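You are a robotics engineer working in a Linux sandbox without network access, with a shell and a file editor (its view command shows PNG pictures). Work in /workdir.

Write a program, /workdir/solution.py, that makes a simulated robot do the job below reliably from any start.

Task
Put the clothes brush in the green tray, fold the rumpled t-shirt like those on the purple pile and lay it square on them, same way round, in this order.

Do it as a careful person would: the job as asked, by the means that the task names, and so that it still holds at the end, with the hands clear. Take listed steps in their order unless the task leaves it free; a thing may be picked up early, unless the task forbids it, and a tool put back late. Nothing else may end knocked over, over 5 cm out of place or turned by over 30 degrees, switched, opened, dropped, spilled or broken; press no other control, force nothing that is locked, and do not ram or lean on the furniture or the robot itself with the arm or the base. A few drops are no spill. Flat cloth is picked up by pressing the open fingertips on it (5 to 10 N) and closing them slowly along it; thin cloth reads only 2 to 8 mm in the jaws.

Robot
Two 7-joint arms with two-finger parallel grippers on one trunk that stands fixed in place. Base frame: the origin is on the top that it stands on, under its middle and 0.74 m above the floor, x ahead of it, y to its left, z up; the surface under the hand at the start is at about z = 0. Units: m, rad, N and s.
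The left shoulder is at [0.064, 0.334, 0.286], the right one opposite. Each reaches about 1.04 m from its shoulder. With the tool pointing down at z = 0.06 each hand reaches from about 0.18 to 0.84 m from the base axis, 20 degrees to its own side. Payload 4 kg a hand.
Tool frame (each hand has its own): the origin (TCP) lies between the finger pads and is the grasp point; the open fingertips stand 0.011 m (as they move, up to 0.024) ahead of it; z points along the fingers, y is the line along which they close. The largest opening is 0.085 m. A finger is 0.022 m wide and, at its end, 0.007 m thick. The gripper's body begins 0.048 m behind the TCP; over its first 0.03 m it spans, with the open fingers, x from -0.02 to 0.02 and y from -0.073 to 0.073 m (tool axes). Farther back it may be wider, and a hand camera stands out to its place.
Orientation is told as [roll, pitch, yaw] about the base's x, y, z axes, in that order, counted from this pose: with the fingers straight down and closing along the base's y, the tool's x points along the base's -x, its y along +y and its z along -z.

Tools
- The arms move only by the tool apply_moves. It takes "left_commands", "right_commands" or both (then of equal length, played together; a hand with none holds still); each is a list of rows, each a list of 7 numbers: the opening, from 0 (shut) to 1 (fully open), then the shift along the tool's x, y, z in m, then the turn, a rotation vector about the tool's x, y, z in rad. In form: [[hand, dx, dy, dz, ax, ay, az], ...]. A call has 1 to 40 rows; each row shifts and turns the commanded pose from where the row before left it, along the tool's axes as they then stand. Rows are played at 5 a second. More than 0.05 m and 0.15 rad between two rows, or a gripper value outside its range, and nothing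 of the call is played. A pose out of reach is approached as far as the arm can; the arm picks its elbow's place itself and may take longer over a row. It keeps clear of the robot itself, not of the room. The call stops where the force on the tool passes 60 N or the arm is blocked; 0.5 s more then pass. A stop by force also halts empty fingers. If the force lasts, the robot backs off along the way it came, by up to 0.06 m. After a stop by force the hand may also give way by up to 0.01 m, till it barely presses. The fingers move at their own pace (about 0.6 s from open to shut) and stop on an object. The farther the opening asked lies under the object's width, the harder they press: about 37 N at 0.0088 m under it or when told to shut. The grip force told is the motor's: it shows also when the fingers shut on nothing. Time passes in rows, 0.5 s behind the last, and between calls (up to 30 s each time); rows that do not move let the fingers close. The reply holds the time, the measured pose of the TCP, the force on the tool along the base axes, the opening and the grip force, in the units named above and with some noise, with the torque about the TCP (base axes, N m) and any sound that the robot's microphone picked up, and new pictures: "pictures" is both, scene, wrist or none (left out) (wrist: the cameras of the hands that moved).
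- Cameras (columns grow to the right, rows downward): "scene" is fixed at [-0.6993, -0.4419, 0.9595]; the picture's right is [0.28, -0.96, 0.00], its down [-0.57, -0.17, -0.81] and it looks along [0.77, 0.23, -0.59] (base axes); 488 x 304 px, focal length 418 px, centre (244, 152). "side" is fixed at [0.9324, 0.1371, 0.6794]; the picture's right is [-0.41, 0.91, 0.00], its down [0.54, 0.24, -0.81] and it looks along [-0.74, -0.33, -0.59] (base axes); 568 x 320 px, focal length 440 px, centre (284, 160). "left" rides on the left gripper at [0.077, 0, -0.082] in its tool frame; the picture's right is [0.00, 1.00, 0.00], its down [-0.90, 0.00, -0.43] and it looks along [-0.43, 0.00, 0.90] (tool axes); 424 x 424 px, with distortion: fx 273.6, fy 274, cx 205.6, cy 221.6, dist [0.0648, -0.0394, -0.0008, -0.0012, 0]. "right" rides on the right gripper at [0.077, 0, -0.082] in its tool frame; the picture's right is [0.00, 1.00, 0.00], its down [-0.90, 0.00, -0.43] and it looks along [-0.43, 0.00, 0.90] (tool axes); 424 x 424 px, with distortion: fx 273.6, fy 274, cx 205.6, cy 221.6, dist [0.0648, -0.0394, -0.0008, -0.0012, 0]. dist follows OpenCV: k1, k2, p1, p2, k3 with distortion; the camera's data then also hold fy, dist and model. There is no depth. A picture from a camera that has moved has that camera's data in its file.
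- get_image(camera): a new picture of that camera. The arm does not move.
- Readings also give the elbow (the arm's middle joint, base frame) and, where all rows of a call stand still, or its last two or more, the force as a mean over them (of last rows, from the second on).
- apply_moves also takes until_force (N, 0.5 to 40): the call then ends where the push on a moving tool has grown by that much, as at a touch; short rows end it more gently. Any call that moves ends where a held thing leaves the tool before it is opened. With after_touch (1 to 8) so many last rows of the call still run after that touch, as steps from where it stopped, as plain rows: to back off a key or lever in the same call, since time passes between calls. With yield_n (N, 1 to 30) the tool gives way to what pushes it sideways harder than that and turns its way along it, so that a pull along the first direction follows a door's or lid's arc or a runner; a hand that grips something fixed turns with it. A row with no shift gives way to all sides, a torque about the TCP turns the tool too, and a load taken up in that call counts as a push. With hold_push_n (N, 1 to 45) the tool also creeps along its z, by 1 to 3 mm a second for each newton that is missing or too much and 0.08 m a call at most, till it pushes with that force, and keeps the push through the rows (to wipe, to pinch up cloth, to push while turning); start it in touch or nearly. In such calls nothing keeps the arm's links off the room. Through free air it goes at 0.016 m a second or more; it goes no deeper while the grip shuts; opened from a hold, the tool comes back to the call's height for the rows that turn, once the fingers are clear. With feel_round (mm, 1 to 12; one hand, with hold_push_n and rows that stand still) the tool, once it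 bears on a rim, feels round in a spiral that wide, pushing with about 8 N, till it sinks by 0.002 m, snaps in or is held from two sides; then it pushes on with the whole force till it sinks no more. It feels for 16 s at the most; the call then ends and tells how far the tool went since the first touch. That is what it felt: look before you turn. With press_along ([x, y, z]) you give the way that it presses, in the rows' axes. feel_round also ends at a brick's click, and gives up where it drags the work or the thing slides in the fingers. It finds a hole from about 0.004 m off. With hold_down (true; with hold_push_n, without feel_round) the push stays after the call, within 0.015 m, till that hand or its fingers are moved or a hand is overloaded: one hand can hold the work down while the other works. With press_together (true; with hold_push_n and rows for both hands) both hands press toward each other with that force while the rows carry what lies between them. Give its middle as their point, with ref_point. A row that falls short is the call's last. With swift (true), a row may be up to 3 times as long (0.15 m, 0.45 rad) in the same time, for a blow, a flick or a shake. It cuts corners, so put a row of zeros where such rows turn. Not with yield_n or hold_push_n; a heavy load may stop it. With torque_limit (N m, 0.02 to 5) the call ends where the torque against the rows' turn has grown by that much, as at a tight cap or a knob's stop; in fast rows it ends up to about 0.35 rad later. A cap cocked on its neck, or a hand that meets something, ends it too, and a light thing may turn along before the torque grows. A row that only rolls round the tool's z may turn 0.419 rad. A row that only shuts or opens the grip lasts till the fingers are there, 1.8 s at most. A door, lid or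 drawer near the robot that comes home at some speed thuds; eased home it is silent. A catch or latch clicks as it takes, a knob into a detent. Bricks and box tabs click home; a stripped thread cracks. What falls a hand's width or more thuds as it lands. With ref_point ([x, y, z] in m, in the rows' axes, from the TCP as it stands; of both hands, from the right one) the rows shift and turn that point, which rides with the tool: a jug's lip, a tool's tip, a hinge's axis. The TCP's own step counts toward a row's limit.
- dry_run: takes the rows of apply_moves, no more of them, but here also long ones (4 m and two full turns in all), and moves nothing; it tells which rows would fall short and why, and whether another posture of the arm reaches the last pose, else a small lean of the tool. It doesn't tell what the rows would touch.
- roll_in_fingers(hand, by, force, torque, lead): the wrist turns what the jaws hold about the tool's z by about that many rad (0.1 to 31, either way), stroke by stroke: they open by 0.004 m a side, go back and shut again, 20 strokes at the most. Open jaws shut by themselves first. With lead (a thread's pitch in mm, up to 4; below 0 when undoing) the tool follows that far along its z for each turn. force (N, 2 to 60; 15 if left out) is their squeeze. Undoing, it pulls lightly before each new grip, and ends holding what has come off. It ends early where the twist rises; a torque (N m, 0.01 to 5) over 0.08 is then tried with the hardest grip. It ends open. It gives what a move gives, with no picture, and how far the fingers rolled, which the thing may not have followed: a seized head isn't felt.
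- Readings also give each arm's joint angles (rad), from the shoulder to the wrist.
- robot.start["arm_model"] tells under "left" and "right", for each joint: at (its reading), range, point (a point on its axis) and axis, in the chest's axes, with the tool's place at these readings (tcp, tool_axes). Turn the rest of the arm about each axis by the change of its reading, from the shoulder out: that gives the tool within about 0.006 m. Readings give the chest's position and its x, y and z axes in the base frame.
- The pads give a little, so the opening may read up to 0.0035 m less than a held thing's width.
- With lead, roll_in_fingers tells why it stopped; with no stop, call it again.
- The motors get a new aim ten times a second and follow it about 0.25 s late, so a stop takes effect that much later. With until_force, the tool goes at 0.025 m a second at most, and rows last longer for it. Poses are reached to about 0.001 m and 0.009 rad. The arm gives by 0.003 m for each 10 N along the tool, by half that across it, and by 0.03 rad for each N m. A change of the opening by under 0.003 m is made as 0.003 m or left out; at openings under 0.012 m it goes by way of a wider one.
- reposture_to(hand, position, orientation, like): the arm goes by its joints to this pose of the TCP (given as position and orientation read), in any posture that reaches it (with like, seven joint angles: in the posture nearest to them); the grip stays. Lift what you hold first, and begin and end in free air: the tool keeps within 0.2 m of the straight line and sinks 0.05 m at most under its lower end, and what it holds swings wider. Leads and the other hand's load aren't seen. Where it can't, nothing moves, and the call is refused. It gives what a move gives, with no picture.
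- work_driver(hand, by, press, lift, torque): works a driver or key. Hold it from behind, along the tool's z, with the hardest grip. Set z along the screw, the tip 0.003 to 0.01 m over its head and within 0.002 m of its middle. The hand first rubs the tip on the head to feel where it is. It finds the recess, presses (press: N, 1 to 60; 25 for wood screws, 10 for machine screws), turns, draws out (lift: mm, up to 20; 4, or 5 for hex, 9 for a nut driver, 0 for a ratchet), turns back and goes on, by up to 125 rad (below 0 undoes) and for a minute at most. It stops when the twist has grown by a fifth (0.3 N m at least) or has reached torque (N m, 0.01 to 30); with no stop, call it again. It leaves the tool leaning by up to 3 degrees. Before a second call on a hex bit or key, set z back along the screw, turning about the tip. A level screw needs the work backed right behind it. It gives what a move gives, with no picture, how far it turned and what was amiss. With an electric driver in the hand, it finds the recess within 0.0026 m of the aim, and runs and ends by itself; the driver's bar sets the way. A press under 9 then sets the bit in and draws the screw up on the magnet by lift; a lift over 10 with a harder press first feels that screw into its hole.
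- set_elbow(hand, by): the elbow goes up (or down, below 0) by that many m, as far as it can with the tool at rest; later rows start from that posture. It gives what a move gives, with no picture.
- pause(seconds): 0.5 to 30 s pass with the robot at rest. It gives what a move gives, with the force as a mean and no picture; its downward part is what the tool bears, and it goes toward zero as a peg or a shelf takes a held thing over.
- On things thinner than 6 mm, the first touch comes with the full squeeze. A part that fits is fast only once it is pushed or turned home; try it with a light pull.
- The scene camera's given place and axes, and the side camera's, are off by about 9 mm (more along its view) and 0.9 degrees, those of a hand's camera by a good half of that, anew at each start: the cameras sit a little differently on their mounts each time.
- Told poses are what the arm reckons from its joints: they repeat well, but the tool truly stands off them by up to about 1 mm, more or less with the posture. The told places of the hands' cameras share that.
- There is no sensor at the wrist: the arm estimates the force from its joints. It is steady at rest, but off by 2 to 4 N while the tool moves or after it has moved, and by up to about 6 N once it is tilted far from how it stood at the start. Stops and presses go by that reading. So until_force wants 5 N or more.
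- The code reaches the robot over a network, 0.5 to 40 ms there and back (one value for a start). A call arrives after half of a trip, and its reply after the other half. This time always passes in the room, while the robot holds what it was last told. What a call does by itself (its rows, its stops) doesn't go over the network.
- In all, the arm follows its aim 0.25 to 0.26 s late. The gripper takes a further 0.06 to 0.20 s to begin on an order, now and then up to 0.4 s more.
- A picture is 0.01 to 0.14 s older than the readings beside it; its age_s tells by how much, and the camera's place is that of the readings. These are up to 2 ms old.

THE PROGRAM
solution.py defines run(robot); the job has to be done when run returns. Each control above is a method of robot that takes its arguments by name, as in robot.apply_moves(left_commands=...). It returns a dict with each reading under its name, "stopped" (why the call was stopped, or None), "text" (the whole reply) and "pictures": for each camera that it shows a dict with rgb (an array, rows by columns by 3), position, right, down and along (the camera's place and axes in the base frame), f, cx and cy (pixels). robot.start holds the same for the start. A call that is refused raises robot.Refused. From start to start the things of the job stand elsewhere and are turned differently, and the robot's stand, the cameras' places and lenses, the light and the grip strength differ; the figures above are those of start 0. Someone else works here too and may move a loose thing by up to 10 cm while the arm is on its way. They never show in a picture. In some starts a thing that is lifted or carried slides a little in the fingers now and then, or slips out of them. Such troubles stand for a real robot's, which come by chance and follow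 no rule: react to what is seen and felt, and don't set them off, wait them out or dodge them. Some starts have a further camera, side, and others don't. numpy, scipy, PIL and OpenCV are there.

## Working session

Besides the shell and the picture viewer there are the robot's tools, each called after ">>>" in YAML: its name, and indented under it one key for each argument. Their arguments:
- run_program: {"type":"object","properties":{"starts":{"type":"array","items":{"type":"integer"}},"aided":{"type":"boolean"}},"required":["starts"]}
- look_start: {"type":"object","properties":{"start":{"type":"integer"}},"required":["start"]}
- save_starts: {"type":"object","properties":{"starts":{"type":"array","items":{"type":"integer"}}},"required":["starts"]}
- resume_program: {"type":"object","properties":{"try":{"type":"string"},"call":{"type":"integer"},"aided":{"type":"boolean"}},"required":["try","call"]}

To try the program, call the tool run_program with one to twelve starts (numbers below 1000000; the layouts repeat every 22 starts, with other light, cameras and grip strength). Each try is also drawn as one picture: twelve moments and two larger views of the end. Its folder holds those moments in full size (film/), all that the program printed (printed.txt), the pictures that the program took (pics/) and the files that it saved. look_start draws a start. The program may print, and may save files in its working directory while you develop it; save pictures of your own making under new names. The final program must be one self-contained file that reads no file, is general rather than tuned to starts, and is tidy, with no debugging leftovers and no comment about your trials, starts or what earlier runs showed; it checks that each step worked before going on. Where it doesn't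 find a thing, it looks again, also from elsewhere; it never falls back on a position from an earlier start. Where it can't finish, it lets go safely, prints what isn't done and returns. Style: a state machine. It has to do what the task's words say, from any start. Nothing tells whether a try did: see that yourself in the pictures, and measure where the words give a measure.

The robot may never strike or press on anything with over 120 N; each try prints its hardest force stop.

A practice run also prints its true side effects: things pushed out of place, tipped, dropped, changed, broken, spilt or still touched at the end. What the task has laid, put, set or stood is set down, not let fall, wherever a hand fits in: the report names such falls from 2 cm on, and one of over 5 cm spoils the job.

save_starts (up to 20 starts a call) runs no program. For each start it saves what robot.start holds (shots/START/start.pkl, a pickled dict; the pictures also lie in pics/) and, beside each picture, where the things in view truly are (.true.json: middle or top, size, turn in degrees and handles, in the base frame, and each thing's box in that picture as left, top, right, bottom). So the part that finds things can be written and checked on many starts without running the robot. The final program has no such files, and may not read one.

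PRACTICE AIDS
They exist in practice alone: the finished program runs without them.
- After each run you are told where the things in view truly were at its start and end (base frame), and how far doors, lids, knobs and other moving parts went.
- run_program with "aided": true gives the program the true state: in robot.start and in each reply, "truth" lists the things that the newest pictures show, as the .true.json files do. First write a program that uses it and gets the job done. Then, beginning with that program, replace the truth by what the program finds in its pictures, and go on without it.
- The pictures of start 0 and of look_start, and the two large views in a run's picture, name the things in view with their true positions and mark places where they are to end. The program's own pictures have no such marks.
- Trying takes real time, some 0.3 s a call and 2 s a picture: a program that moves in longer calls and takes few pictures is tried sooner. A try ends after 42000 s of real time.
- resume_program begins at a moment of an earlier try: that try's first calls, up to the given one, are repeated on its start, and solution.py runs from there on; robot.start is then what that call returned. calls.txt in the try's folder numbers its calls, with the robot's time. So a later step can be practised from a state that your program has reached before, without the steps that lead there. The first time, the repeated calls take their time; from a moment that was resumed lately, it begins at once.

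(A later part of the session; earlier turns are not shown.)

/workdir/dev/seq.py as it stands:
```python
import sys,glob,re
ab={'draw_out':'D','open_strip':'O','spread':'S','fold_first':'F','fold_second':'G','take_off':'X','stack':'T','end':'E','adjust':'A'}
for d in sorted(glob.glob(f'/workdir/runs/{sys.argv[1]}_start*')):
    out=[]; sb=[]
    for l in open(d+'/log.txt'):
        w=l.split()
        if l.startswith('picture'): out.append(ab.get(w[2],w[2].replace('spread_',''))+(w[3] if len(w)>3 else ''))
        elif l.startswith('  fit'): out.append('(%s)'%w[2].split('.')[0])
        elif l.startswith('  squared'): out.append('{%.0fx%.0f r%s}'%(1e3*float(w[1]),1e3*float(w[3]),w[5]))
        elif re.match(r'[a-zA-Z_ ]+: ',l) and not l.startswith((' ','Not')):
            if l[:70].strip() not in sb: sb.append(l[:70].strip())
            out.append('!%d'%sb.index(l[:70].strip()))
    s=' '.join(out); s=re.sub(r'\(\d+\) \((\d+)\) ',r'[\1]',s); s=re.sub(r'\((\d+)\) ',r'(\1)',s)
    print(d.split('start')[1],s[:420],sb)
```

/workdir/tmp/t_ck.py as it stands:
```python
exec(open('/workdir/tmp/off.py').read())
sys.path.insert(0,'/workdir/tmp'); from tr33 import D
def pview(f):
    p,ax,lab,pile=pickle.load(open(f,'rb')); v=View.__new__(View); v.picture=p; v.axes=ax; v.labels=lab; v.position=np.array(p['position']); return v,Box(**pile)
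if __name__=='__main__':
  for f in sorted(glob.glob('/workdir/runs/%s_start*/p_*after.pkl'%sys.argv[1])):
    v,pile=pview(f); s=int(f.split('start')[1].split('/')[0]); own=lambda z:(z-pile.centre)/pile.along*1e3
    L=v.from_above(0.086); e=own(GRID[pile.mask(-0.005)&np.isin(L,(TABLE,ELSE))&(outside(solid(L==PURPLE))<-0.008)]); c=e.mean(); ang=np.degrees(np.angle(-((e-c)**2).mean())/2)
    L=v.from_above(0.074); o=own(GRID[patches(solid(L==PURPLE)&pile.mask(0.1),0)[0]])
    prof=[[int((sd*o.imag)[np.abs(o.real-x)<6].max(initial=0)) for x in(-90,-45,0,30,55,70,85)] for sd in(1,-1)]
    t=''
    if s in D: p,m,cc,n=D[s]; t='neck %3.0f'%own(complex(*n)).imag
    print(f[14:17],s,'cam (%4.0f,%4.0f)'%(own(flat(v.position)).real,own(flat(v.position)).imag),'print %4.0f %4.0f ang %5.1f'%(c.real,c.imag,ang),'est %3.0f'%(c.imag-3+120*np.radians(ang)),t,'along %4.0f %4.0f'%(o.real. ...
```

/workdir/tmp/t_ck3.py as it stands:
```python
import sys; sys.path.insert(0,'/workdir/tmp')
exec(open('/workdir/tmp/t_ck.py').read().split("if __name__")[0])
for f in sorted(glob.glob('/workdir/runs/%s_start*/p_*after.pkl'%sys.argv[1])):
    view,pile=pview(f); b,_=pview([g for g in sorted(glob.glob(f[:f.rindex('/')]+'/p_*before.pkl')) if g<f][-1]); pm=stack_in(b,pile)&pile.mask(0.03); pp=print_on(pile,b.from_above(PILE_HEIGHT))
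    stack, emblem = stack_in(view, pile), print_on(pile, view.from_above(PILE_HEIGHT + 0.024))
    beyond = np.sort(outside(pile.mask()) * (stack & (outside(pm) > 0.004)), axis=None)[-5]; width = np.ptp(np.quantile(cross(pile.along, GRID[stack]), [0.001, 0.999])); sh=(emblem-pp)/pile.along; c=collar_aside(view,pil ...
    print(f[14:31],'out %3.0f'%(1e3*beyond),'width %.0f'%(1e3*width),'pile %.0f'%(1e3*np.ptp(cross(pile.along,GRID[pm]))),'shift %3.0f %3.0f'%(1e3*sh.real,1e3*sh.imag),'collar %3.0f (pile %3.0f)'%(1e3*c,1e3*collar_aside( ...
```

>>> run_program:
  starts: [220,221,222,224,227,228,230,231,236,237,238,239]

```text
start 220: the program ran to its end; ended at 594 s after 244 calls; force stops 0; side effects: none; picture: runs/040_start220/film.png
truly, at the start (base frame, m): clothes brush middle [0.286, -0.508, 0.079], turned -95.0 degrees; green tray top [0.266, 0.164, 0.004], turned -102.0 degrees; small t-shirt middle [0.141, -0.14, 0.026], its own corners (two of the hem, then the upper outer ends) [[0.159, -0.145, 0.001], [0.122, -0.09, 0.001], [0.098, -0.055, 0.005], [0.211, -0.209, 0.001]], the middle of its top edge [0.134, -0.025, 0.001], 24% lying open; folded school t-shirt middle [0.279, -0.515, 0.052], turned -106.0 degrees; folded school t-shirt middle [0.28, -0.527, 0.031], turned -105.0 degrees; folded school t-shirt middle [0.286, -0.52, 0.01], turned -108.0 degrees; green tray middle [0.266, 0.164, 0.013], turned -102.0 degrees
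truly, at the end (base frame, m): clothes brush middle [0.269, 0.166, 0.021], turned 78.0 degrees; green tray top [0.266, 0.164, 0.004], turned -102.0 degrees; small t-shirt middle [0.265, -0.521, 0.08], its own corners (two of the hem, then the upper outer ends) [[0.298, -0.551, 0.071], [0.306, -0.574, 0.066], [0.3, -0.568, 0.078], [0.327, -0.513, 0.074]], the middle of its top edge [0.393, -0.553, 0.062], 26% lying open; folded school t-shirt middle [0.279, -0.515, 0.052], turned -106.0 degrees; folded school t-shirt middle [0.28, -0.527, 0.031], turned -105.0 degrees

start 221: the program ran to its end; ended at 1050 s after 443 calls; force stops 0; side effects: none; picture: runs/040_start221/film.png
truly, at the start (base frame, m): clothes brush middle [0.241, 0.004, 0.079], turned -51.0 degrees; green tray top [0.254, 0.539, 0.004], turned -76.0 degrees; small t-shirt middle [0.262, 0.221, 0.026], its own corners (two of the hem, then the upper outer ends) [[0.278, 0.209, 0.001], [0.262, 0.275, 0.001], [0.251, 0.315, 0.005], [0.305, 0.13, 0.001]], the middle of its top edge [0.295, 0.33, 0.001], 24% lying open; folded school t-shirt middle [0.242, -0.006, 0.052], turned -63.0 degrees; folded school t-shirt middle [0.247, -0.015, 0.031], turned -61.0 degrees; folded school t-shirt middle [0.25, -0.007, 0.01], turned -64.0 degrees; green tray middle [0.254, 0.539, 0.013], turned -76.0 degrees
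truly, at the end (base frame, m): clothes brush middle [0.248, 0.536, 0.021], turned -75.0 degrees; green tray top [0.254, 0.539, 0.004], turned -76.0 degrees; small t-shirt middle [0.24, -0.006, 0.077], its own corners (two of the hem, then the upper outer ends) [[0.3, 0.02, 0.064], [0.324, -0.019, 0.071], [0.272, 0.024, 0.093], [0.278, 0.014, 0.075]], the middle of its top edge [0.348, 0.048, 0.059], 27% lying open

start 222: the program ran to its end; ended at 1230 s after 510 calls; force stops 0; side effects: none; picture: runs/040_start222/film.png
truly, at the start (base frame, m): clothes brush middle [0.223, -0.047, 0.079], turned 161.0 degrees; green tray top [0.67, -0.448, 0.004], turned 169.0 degrees; small t-shirt middle [0.483, -0.167, 0.026], its own corners (two of the hem, then the upper outer ends) [[0.465, -0.172, 0.001], [0.525, -0.2, 0.001], [0.564, -0.217, 0.005], [0.386, -0.145, 0.001]], the middle of its top edge [0.549, -0.262, 0.001], 24% lying open; folded school t-shirt middle [0.218, -0.038, 0.052], turned 149.0 degrees; green tray middle [0.67, -0.448, 0.013], turned 169.0 degrees; folded school t-shirt middle [0.212, -0.041, 0.031], turned 150.0 degrees; folded school t-shirt middle [0.215, -0.05, 0.01], turned 147.0 degrees
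truly, at the end (base frame, m): clothes brush middle [0.676, -0.454, 0.021], turned -12.0 degrees; green tray top [0.67, -0.448, 0.004], turned 169.0 degrees; small t-shirt middle [0.392, -0.374, 0.004], its own corners (two of the hem, then the upper outer ends) [[0.221, -0.531, 0.002], [0.454, -0.584, 0.002], [0.646, -0.314, 0.019], [0.177, -0.224, 0.005]], the middle of its top edge [0.431, -0.179, 0.002], 95% lying open

start 224: the program ran to its end; ended at 929 s after 375 calls; force stops 0; side effects: none; picture: runs/040_start224/film.png
truly, at the start (base frame, m): clothes brush middle [0.664, 0.391, 0.079], turned 36.0 degrees; green tray top [0.207, -0.101, 0.004], turned 48.0 degrees; small t-shirt middle [0.432, 0.203, 0.026], its own corners (two of the hem, then the upper outer ends) [[0.429, 0.221, 0.001], [0.394, 0.165, 0.001], [0.372, 0.129, 0.005], [0.467, 0.295, 0.001]], the middle of its top edge [0.33, 0.15, 0.001], 24% lying open; green tray middle [0.207, -0.101, 0.013], turned 48.0 degrees; folded school t-shirt middle [0.674, 0.391, 0.052], turned 25.0 degrees; folded school t-shirt middle [0.68, 0.396, 0.031], turned 26.0 degrees; folded school t-shirt middle [0.671, 0.397, 0.01], turned 23.0 degrees
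truly, at the end (base frame, m): clothes brush middle [0.211, -0.101, 0.021], turned 49.0 degrees; green tray top [0.207, -0.101, 0.004], turned 48.0 degrees; small t-shirt middle [0.681, 0.383, 0.075], its own corners (two of the hem, then the upper outer ends) [[0.629, 0.459, 0.072], [0.684, 0.492, 0.065], [0.722, 0.433, 0.084], [0.664, 0.428, 0.079]], the middle of its top edge [0.627, 0.479, 0.064], 25% lying open

start 227: the program ran to its end; ended at 521 s after 215 calls; force stops 0; side effects: none; picture: runs/040_start227/film.png
truly, at the start (base frame, m): clothes brush middle [0.219, -0.055, 0.079], turned 130.0 degrees; green tray top [0.657, -0.485, 0.004], turned 143.0 degrees; small t-shirt middle [0.418, -0.279, 0.026], its own corners (two of the hem, then the upper outer ends) [[0.4, -0.28, 0.001], [0.453, -0.32, 0.001], [0.488, -0.344, 0.005], [0.329, -0.237, 0.001]], the middle of its top edge [0.464, -0.385, 0.001], 24% lying open; green tray middle [0.657, -0.485, 0.013], turned 143.0 degrees; folded school t-shirt middle [0.219, -0.045, 0.052], turned 118.0 degrees; folded school t-shirt middle [0.211, -0.038, 0.031], turned 119.0 degrees; folded school t-shirt middle [0.211, -0.047, 0.01], turned 117.0 degrees
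truly, at the end (base frame, m): clothes brush middle [0.655, -0.484, 0.021], turned -37.0 degrees; green tray top [0.657, -0.485, 0.004], turned 143.0 degrees; small t-shirt middle [0.227, -0.044, 0.077], its own corners (two of the hem, then the upper outer ends) [[0.171, -0.115, 0.064], [0.146, -0.049, 0.065], [0.166, -0.061, 0.073], [0.211, -0.067, 0.098]], the middle of its top edge [0.109, -0.1, 0.06], 28% lying open

start 228: the program ran to its end; ended at 1092 s after 446 calls; force stops 0; side effects: none; picture: runs/040_start228/film.png
truly, at the start (base frame, m): clothes brush middle [0.527, 0.424, 0.079], turned 27.0 degrees; green tray top [0.171, -0.115, 0.004], turned 54.0 degrees; small t-shirt middle [0.395, 0.218, 0.026], its own corners (two of the hem, then the upper outer ends) [[0.394, 0.237, 0.001], [0.355, 0.183, 0.001], [0.331, 0.148, 0.005], [0.436, 0.308, 0.001]], the middle of its top edge [0.29, 0.171, 0.001], 24% lying open; folded school t-shirt middle [0.537, 0.422, 0.052], turned 15.0 degrees; folded school t-shirt middle [0.541, 0.423, 0.031], turned 16.0 degrees; folded school t-shirt middle [0.534, 0.427, 0.01], turned 14.0 degrees; green tray middle [0.171, -0.115, 0.013], turned 54.0 degrees
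truly, at the end (base frame, m): clothes brush middle [0.173, -0.112, 0.021], turned -125.0 degrees; green tray top [0.171, -0.115, 0.004], turned 54.0 degrees; small t-shirt middle [0.543, 0.414, 0.078], its own corners (two of the hem, then the upper outer ends) [[0.479, 0.503, 0.064], [0.554, 0.497, 0.064], [0.527, 0.443, 0.091], [0.514, 0.472, 0.08]], the middle of its top edge [0.498, 0.525, 0.064], 26% lying open

start 230: the program ran to its end; ended at 612 s after 255 calls; force stops 0; side effects: none; picture: runs/040_start230/film.png
truly, at the start (base frame, m): clothes brush middle [0.185, -0.535, 0.079], turned -64.0 degrees; green tray top [0.238, 0.073, 0.004], turned -50.0 degrees; small t-shirt middle [0.182, -0.176, 0.026], its own corners (two of the hem, then the upper outer ends) [[0.199, -0.182, 0.001], [0.164, -0.125, 0.001], [0.142, -0.09, 0.005], [0.249, -0.248, 0.001]], the middle of its top edge [0.179, -0.061, 0.001], 24% lying open; folded school t-shirt middle [0.183, -0.544, 0.052], turned -76.0 degrees; folded school t-shirt middle [0.189, -0.547, 0.031], turned -75.0 degrees; folded school t-shirt middle [0.193, -0.538, 0.01], turned -78.0 degrees; green tray middle [0.238, 0.073, 0.013], turned -50.0 degrees
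truly, at the end (base frame, m): clothes brush middle [0.24, 0.074, 0.021], turned -50.0 degrees; green tray top [0.238, 0.073, 0.004], turned -50.0 degrees; small t-shirt middle [0.175, -0.541, 0.076], its own corners (two of the hem, then the upper outer ends) [[0.244, -0.474, 0.068], [0.259, -0.517, 0.069], [0.223, -0.542, 0.079], [0.21, -0.495, 0.072]], the middle of its top edge [0.287, -0.505, 0.064], 27% lying open; folded school t-shirt middle [0.183, -0.544, 0.052], turned -76.0 degrees; folded school t-shirt middle [0.189, -0.547, 0.031], turned -75.0 degrees

start 231: the program ran to its end; ended at 567 s after 239 calls; force stops 0; side effects: none; picture: runs/040_start231/film.png
truly, at the start (base frame, m): clothes brush middle [0.249, -0.117, 0.079], turned 130.0 degrees; green tray top [0.722, -0.532, 0.004], turned 146.0 degrees; small t-shirt middle [0.494, -0.289, 0.026], its own corners (two of the hem, then the upper outer ends) [[0.477, -0.297, 0.001], [0.542, -0.314, 0.001], [0.583, -0.323, 0.005], [0.395, -0.284, 0.001]], the middle of its top edge [0.576, -0.37, 0.001], 24% lying open; folded school t-shirt middle [0.249, -0.107, 0.052], turned 119.0 degrees; folded school t-shirt middle [0.241, -0.1, 0.031], turned 120.0 degrees; folded school t-shirt middle [0.24, -0.109, 0.01], turned 117.0 degrees
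truly, at the end (base frame, m): clothes brush middle [0.72, -0.531, 0.021], turned -33.0 degrees; green tray top [0.722, -0.532, 0.004], turned 146.0 degrees; small t-shirt middle [0.255, -0.108, 0.077], its own corners (two of the hem, then the upper outer ends) [[0.2, -0.179, 0.07], [0.174, -0.131, 0.069], [0.205, -0.108, 0.08], [0.265, -0.136, 0.093]], the middle of its top edge [0.155, -0.175, 0.061], 26% lying open

start 236: the program ran to its end; ended at 1311 s after 485 calls; force stops 0; side effects: none; picture: runs/040_start236/film.png
truly, at the start (base frame, m): clothes brush middle [0.235, -0.526, 0.079], turned -68.0 degrees; green tray top [0.192, 0.122, 0.004], turned -123.0 degrees; small t-shirt middle [0.142, -0.143, 0.026], its own corners (two of the hem, then the upper outer ends) [[0.159, -0.15, 0.001], [0.13, -0.09, 0.001], [0.111, -0.053, 0.005], [0.202, -0.221, 0.001]], the middle of its top edge [0.15, -0.028, 0.001], 24% lying open; folded school t-shirt middle [0.232, -0.536, 0.052], turned -79.0 degrees; folded school t-shirt middle [0.239, -0.536, 0.031], turned -78.0 degrees; folded school t-shirt middle [0.243, -0.529, 0.01], turned -81.0 degrees
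truly, at the end (base frame, m): clothes brush middle [0.188, 0.124, 0.021], turned -123.0 degrees; green tray top [0.186, 0.123, 0.004], turned -122.0 degrees; small t-shirt middle [0.401, 0.065, 0.005], its own corners (two of the hem, then the upper outer ends) [[0.344, -0.161, 0.002], [0.523, -0.154, 0.01], [0.609, 0.176, 0.006], [0.437, 0.176, 0.001]], the middle of its top edge [0.362, 0.265, 0.002], 73% lying open; folded school t-shirt middle [0.232, -0.536, 0.052], turned -79.0 degrees; folded school t-shirt middle [0.239, -0.537, 0.031], turned -78.0 degrees

start 237: the program ran to its end; ended at 575 s after 240 calls; force stops 0; side effects: none; picture: runs/040_start237/film.png
truly, at the start (base frame, m): clothes brush middle [0.559, 0.403, 0.079], turned 90.0 degrees; green tray top [0.171, -0.116, 0.004], turned 82.0 degrees; small t-shirt middle [0.335, 0.061, 0.026], its own corners (two of the hem, then the upper outer ends) [[0.329, 0.079, 0.001], [0.305, 0.017, 0.001], [0.29, -0.023, 0.005], [0.353, 0.158, 0.001]], the middle of its top edge [0.245, -0.01, 0.001], 24% lying open; folded school t-shirt middle [0.565, 0.41, 0.052], turned 78.0 degrees; folded school t-shirt middle [0.567, 0.42, 0.031], turned 79.0 degrees; folded school t-shirt middle [0.56, 0.416, 0.01], turned 77.0 degrees; green tray middle [0.171, -0.116, 0.013], turned 82.0 degrees
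truly, at the end (base frame, m): clothes brush middle [0.17, -0.112, 0.021], turned 84.0 degrees; green tray top [0.171, -0.116, 0.004], turned 82.0 degrees; small t-shirt middle [0.577, 0.41, 0.075], its own corners (two of the hem, then the upper outer ends) [[0.475, 0.385, 0.068], [0.5, 0.476, 0.066], [0.548, 0.391, 0.079], [0.54, 0.423, 0.067]], the middle of its top edge [0.458, 0.421, 0.064], 27% lying open

start 238: the program ran to its end; ended at 472 s after 205 calls; force stops 0; side effects: none; picture: runs/040_start238/film.png
truly, at the start (base frame, m): clothes brush middle [0.282, -0.409, 0.079], turned -111.0 degrees; green tray top [0.203, 0.131, 0.004], turned -58.0 degrees; small t-shirt middle [0.192, -0.116, 0.026], its own corners (two of the hem, then the upper outer ends) [[0.206, -0.128, 0.001], [0.196, -0.062, 0.001], [0.189, -0.021, 0.005], [0.225, -0.209, 0.001]], the middle of its top edge [0.235, -0.009, 0.001], 24% lying open; folded school t-shirt middle [0.273, -0.414, 0.052], turned -123.0 degrees; folded school t-shirt middle [0.27, -0.418, 0.031], turned -122.0 degrees; folded school t-shirt middle [0.278, -0.416, 0.01], turned -125.0 degrees
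truly, at the end (base frame, m): clothes brush middle [0.202, 0.132, 0.021], turned -59.0 degrees; green tray top [0.203, 0.131, 0.004], turned -58.0 degrees; small t-shirt middle [0.266, -0.412, 0.076], its own corners (two of the hem, then the upper outer ends) [[0.349, -0.442, 0.068], [0.325, -0.481, 0.072], [0.291, -0.478, 0.079], [0.308, -0.432, 0.084]], the middle of its top edge [0.367, -0.469, 0.064], 26% lying open; folded school t-shirt middle [0.273, -0.414, 0.052], turned -123.0 degrees

start 239: the program ran to its end; ended at 798 s after 333 calls; force stops 0; side effects: none; picture: runs/040_start239/film.png
truly, at the start (base frame, m): clothes brush middle [0.23, 0.033, 0.079], turned -101.0 degrees; green tray top [0.199, 0.634, 0.004], turned -51.0 degrees; small t-shirt middle [0.238, 0.399, 0.026], its own corners (two of the hem, then the upper outer ends) [[0.257, 0.398, 0.001], [0.209, 0.444, 0.001], [0.179, 0.473, 0.005], [0.321, 0.345, 0.001]], the middle of its top edge [0.208, 0.509, 0.001], 24% lying open; folded school t-shirt middle [0.222, 0.026, 0.052], turned -113.0 degrees; folded school t-shirt middle [0.221, 0.02, 0.031], turned -112.0 degrees; folded school t-shirt middle [0.229, 0.025, 0.01], turned -114.0 degrees; green tray middle [0.199, 0.634, 0.013], turned -51.0 degrees; laundry tray middle [0.51, 0.95, 0.03], turned 0.0 degrees
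truly, at the end (base frame, m): clothes brush middle [0.202, 0.632, 0.021], turned -51.0 degrees; green tray top [0.199, 0.634, 0.004], turned -51.0 degrees; small t-shirt middle [0.213, 0.033, 0.076], its own corners (two of the hem, then the upper outer ends) [[0.315, 0.038, 0.071], [0.274, -0.003, 0.077], [0.245, 0.008, 0.067], [0.246, 0.056, 0.09]], the middle of its top edge [0.321, -0.014, 0.064], 26% lying open
```

```bash
cd /workdir; python3 dev/seq.py 040; grep -H fault runs/040_*/log.txt | cut -c1-260; grep -H "leant on" runs/040_*/* 2>/dev/null | head
```

```text
220 [31]D0.6 [30]O1.6 [4]slsl9.4 [5]hehe11.0 (6)shsh8.1 [12]hehe7.0 F3.5 G0.6 {429x163 r10/-7} T1.4 []
221 [36]D0.9 [30]D0.8 [28]D0.7 [19]D0.6 [29]O1.5 [5]shsh13.5 F4.2 G0.4 {430x168 r8/-16} T5.3 X0.8 [32]D0.7 [27]D0.5 [26]D0.5 [28]D0.5 [27]D0.5 [25]O1.4 [5]hesl26.1 [13]shsh14.0 F4.0 G0.4 {425x176 r3/-6} T3.8 []
222 [31]D0.9 [17]O2.0 [6]hehe15.4 F7.4 G0.3 {425x168 r4/-3} T3.2 X1.0 [28]D0.6 [25]O1.6 [4]shsh16.3 [12]hehe13.4 F7.7 G0.3 {408x175 r2/-4} T3.2 X0.9 [30]D0.9 [23]O1.8 [10]slhe23.0 [11]shsh16.9 [14]hehe15.4 [9]slhe15.5 F7.1 bad !0 [5]slhe17.7 ['Spreading the shirt again: the first side fold is off']
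224 [31]D0.8 [26]D0.8 [28]O1.3 [6]shsh8.9 F3.9 G0.7 {429x158 r3/-6} T3.2 X1.0 [27]D0.9 [29]O1.4 [9]slhe9.1 [9]shsh10.1 [12]hehe6.9 F3.9 G0.7 {437x161 r3/-3} T3.3 []
227 [32]D0.9 [32]D0.7 [25]O2.1 [6]slsl14.0 [6]hehe12.1 F5.0 G0.3 {426x164 r8/-8} T3.0 []
228 !0 [32]D1.2 [27]D0.8 [26]O3.2 [11]slhe15.4 (5)shsh13.9 F4.0 G0.7 {440x161 r7/-3} T1.9 X0.9 [27]D1.1 [26]D0.8 [22]O4.5 [26]D0.8 [19]O4.8 [5]shsh14.3 (13)hehe12.1 F4.9 G0.9 {427x172 r12/-7} T2.0 ['take_brush: stopped in row 4 (left hand): the held thing left the tool']
230 [32]D0.6 [29]D0.7 [28]O2.1 [30]D0.6 [25]O2.0 [4]shsh13.1 [10]hehe12.5 F6.5 G0.7 {429x162 r3/-5} T3.1 []
231 [32]D0.8 [31]O1.6 [9]hehe18.6 [15]shsh15.1 [15]shsh22.2 [16]hehe17.0 F6.6 G0.5 {431x177 r5/-2} T2.8 []
236 [32]D0.7 [27]O1.4 [4]hehe9.2 F3.4 bad !0 [5]slhe7.9 F3.5 bad !0 [5]slhe9.7 F3.5 bad !0 [5]D0.5 [28]O1.3 [10]slsl9.9 [14]shsh9.7 [12]shsh14.0 [13]hehe7.0 F3.4 bad !0 [7]D0.5 [28]O1.3 [6]slhe11.1 [8]shsh8.8 [13]hehe6.9 F3.4 bad !0 [4]slhe8.8 F3.5 bad !0 ['Spreading the shirt again: the first side fold is off']
237 [32]D0.9 [22]O3.3 [4]hehe13.5 F5.0 bad !0 [5]slhe9.4 [11]shsh10.2 F3.5 G0.7 {430x167 r5/-2} T1.7 ['Spreading the shirt again: the first side fold is off']
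238 [32]D0.7 [34]O1.3 [4]hehe9.5 (10)shsh8.8 F3.3 G0.5 {435x163 r8/-2} T1.3 []
239 [31]D1.0 [23]O1.4 [5]hehe14.1 (12)shsh13.4 F6.0 bad !0 [4]hesl15.7 [6]shsh18.9 F6.0 bad !0 [4]hesl16.5 F4.9 bad !0 [4]hesl18.2 F4.9 G1.1 {432x172 r2/-2} T2.7 ['Spreading the shirt again: the first side fold is off']
runs/040_start220/log.txt:  fault 0.65 collar -8
runs/040_start221/log.txt:  fault 0.83 collar 14
runs/040_start221/log.txt:  fault 0.84 collar -2
runs/040_start222/log.txt:  fault 0.83 collar -12
runs/040_start222/log.txt:  fault 1.44 collar -4
runs/040_start224/log.txt:  fault 0.87 collar 20
runs/040_start224/log.txt:  fault 0.37 collar 2
runs/040_start227/log.txt:  fault 0.46 collar -6
runs/040_start228/log.txt:  fault 0.96 collar 22
runs/040_start228/log.txt:  fault 0.59 collar 0
runs/040_start230/log.txt:  fault 0.51 collar 10
runs/040_start231/log.txt:  fault 0.72 collar 8
runs/040_start237/log.txt:  fault 0.52 collar 12
runs/040_start238/log.txt:  fault 0.66 collar 4
runs/040_start239/log.txt:  fault 0.53 collar -2
```

```bash
cd /workdir; cat tmp/tr33.py | head -40; python3 tmp/t_ck3.py 040 2>&1 | tail -30; ls runs/040_start220 | head -80
```

```text
import numpy as np
D={176:((0.279,-0.516,-106),(0.275,-0.513,0.076),[[0.372,-0.485,0.072],[0.342,-0.598,0.067],[0.322,-0.514,0.067],[0.332,-0.537,0.082]],[0.387,-0.556]),
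182:((0.262,-0.047,140),(0.268,-0.042,0.077),[[0.235,-0.136,0.071],[0.174,-0.082,0.069],[0.235,-0.077,0.067],[0.29,-0.078,0.096]],[0.196,-0.125]),
188:((0.271,-0.038,108),(0.278,-0.04,0.078),[[0.21,-0.105,0.075],[0.188,-0.056,0.073],[0.214,-0.086,0.071],[0.259,-0.037,0.086]],[0.171,-0.067]),
189:((0.217,-0.062,142),(0.222,-0.058,0.078),[[0.214,-0.152,0.075],[0.162,-0.104,0.077],[0.173,-0.09,0.076],[0.23,-0.115,0.093]],[0.148,-0.145]),
190:((0.515,0.391,26),(0.52,0.382,0.078),[[0.437,0.448,0.067],[0.538,0.487,0.069],[0.526,0.428,0.098],[0.501,0.425,0.067]],[0.457,0.478]),
191:((0.687,0.389,38),(0.688,0.379,0.077),[[0.585,0.404,0.072],[0.655,0.461,0.071],[0.653,0.421,0.067],[0.66,0.384,0.097]],[0.612,0.465]),
192:((0.232,-0.536,-79),(0.223,-0.527,0.075),[[0.285,-0.454,0.069],[0.314,-0.538,0.076],[0.265,-0.469,0.076],[0.299,-0.555,0.081]],[0.338,-0.516]),
193:((0.565,0.411,78),(0.574,0.4,0.077),[[0.483,0.369,0.072],[0.494,0.46,0.067],[0.516,0.412,0.076],[0.531,0.385,0.078]],[0.46,0.423]),
194:((0.273,-0.414,-123),(0.265,-0.414,0.076),[[0.364,-0.417,0.072],[0.312,-0.507,0.067],[0.348,-0.411,0.075],[0.313,-0.447,0.067]],[0.34,-0.504]),
195:((0.222,0.026,-113),(0.218,0.034,0.077),[[0.327,0.049,0.069],[0.297,-0.02,0.077],[0.269,0.005,0.067],[0.25,0.074,0.096]],[0.321,-0.013]),
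196:((0.218,-0.491,-86),(0.211,-0.487,0.077),[[0.286,-0.427,0.08],[0.301,-0.517,0.072],[0.262,-0.474,0.068],[0.249,-0.452,0.099]],[0.329,-0.492])}
def show(D):
  for s,(p,m,c,n) in D.items():
    f=lambda q:(complex(*q[:2])-complex(*p[:2]))/np.exp(1j*np.radians(p[2]+90))*1e3
    g=lambda z:'(%4.0f,%4.0f)'%(z.real,z.imag)
    print(s,'mid',g(f(m)),'neck',g(f(n)),'hem',g(f(c[0])),g(f(c[1])),'sleeves',g(f(c[2])),c[2][2],g(f(c[3])),c[3][2])
if __name__=='__main__': show(D)
040_start220/p_09 out   7 width 194 pile 175 shift  23  -5 collar  -8 (pile   6) fault 0.65
040_start221/p_09 out   2 width 181 pile 172 shift  29   0 collar  14 (pile  -2) fault 0.82
040_start221/p_21 out   6 width 173 pile 171 shift  30   5 collar  -2 (pile   0) fault 0.84
040_start222/p_06 out  12 width 182 pile 210 shift  28  -4 collar -12 (pile   2) fault 0.83
040_start222/p_14 out  12 width 177 pile 207 shift  50  -9 collar  -4 (pile   4) fault 1.43
040_start224/p_07 out   0 width 176 pile 174 shift  15  -1 collar  20 (pile   4) fault 0.87
040_start224/p_16 out   2 width 188 pile 174 shift   7  -9 collar   2 (pile   4) fault 0.40
040_start227/p_08 out   7 width 183 pile 209 shift  12  -3 collar  -6 (pile   2) fault 0.46
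040_start228/p_08 out   2 width 189 pile 174 shift  -0   7 collar  22 (pile  -2) fault 0.96
040_start228/p_19 out   0 width 174 pile 176 shift   6   0 collar   0 (pile   2) fault 0.59
040_start230/p_10 out   2 width 181 pile 175 shift  17  -5 collar  10 (pile  10) fault 0.48
040_start231/p_09 out   4 width 183 pile 178 shift  26  -3 collar   8 (pile  -4) fault 0.74
040_start237/p_10 out   4 width 195 pile 180 shift  12   2 collar  12 (pile  10) fault 0.52
040_start238/p_07 out   2 width 172 pile 171 shift  10  -3 collar   4 (pile   2) fault 0.66
040_start239/p_17 out   0 width 176 pile 172 shift  12 -10 collar  -2 (pile   2) fault 0.53
calls.txt
d_01.png
d_02.png
d_03.png
d_04.png
d_05.png
d_06.png
d_07.png
d_08.png
d_09.png
f_09_after.png
film
film.png
log.txt
m_01.pkl
m_02.pkl
m_03.pkl
m_04.pkl
m_05.pkl
m_06.pkl
m_07.pkl
m_08.pkl
m_09.pkl
p_08_before.pkl
p_08_before.png
p_09_after.pkl
p_09_after.png
pics
printed.txt
solution.py
```

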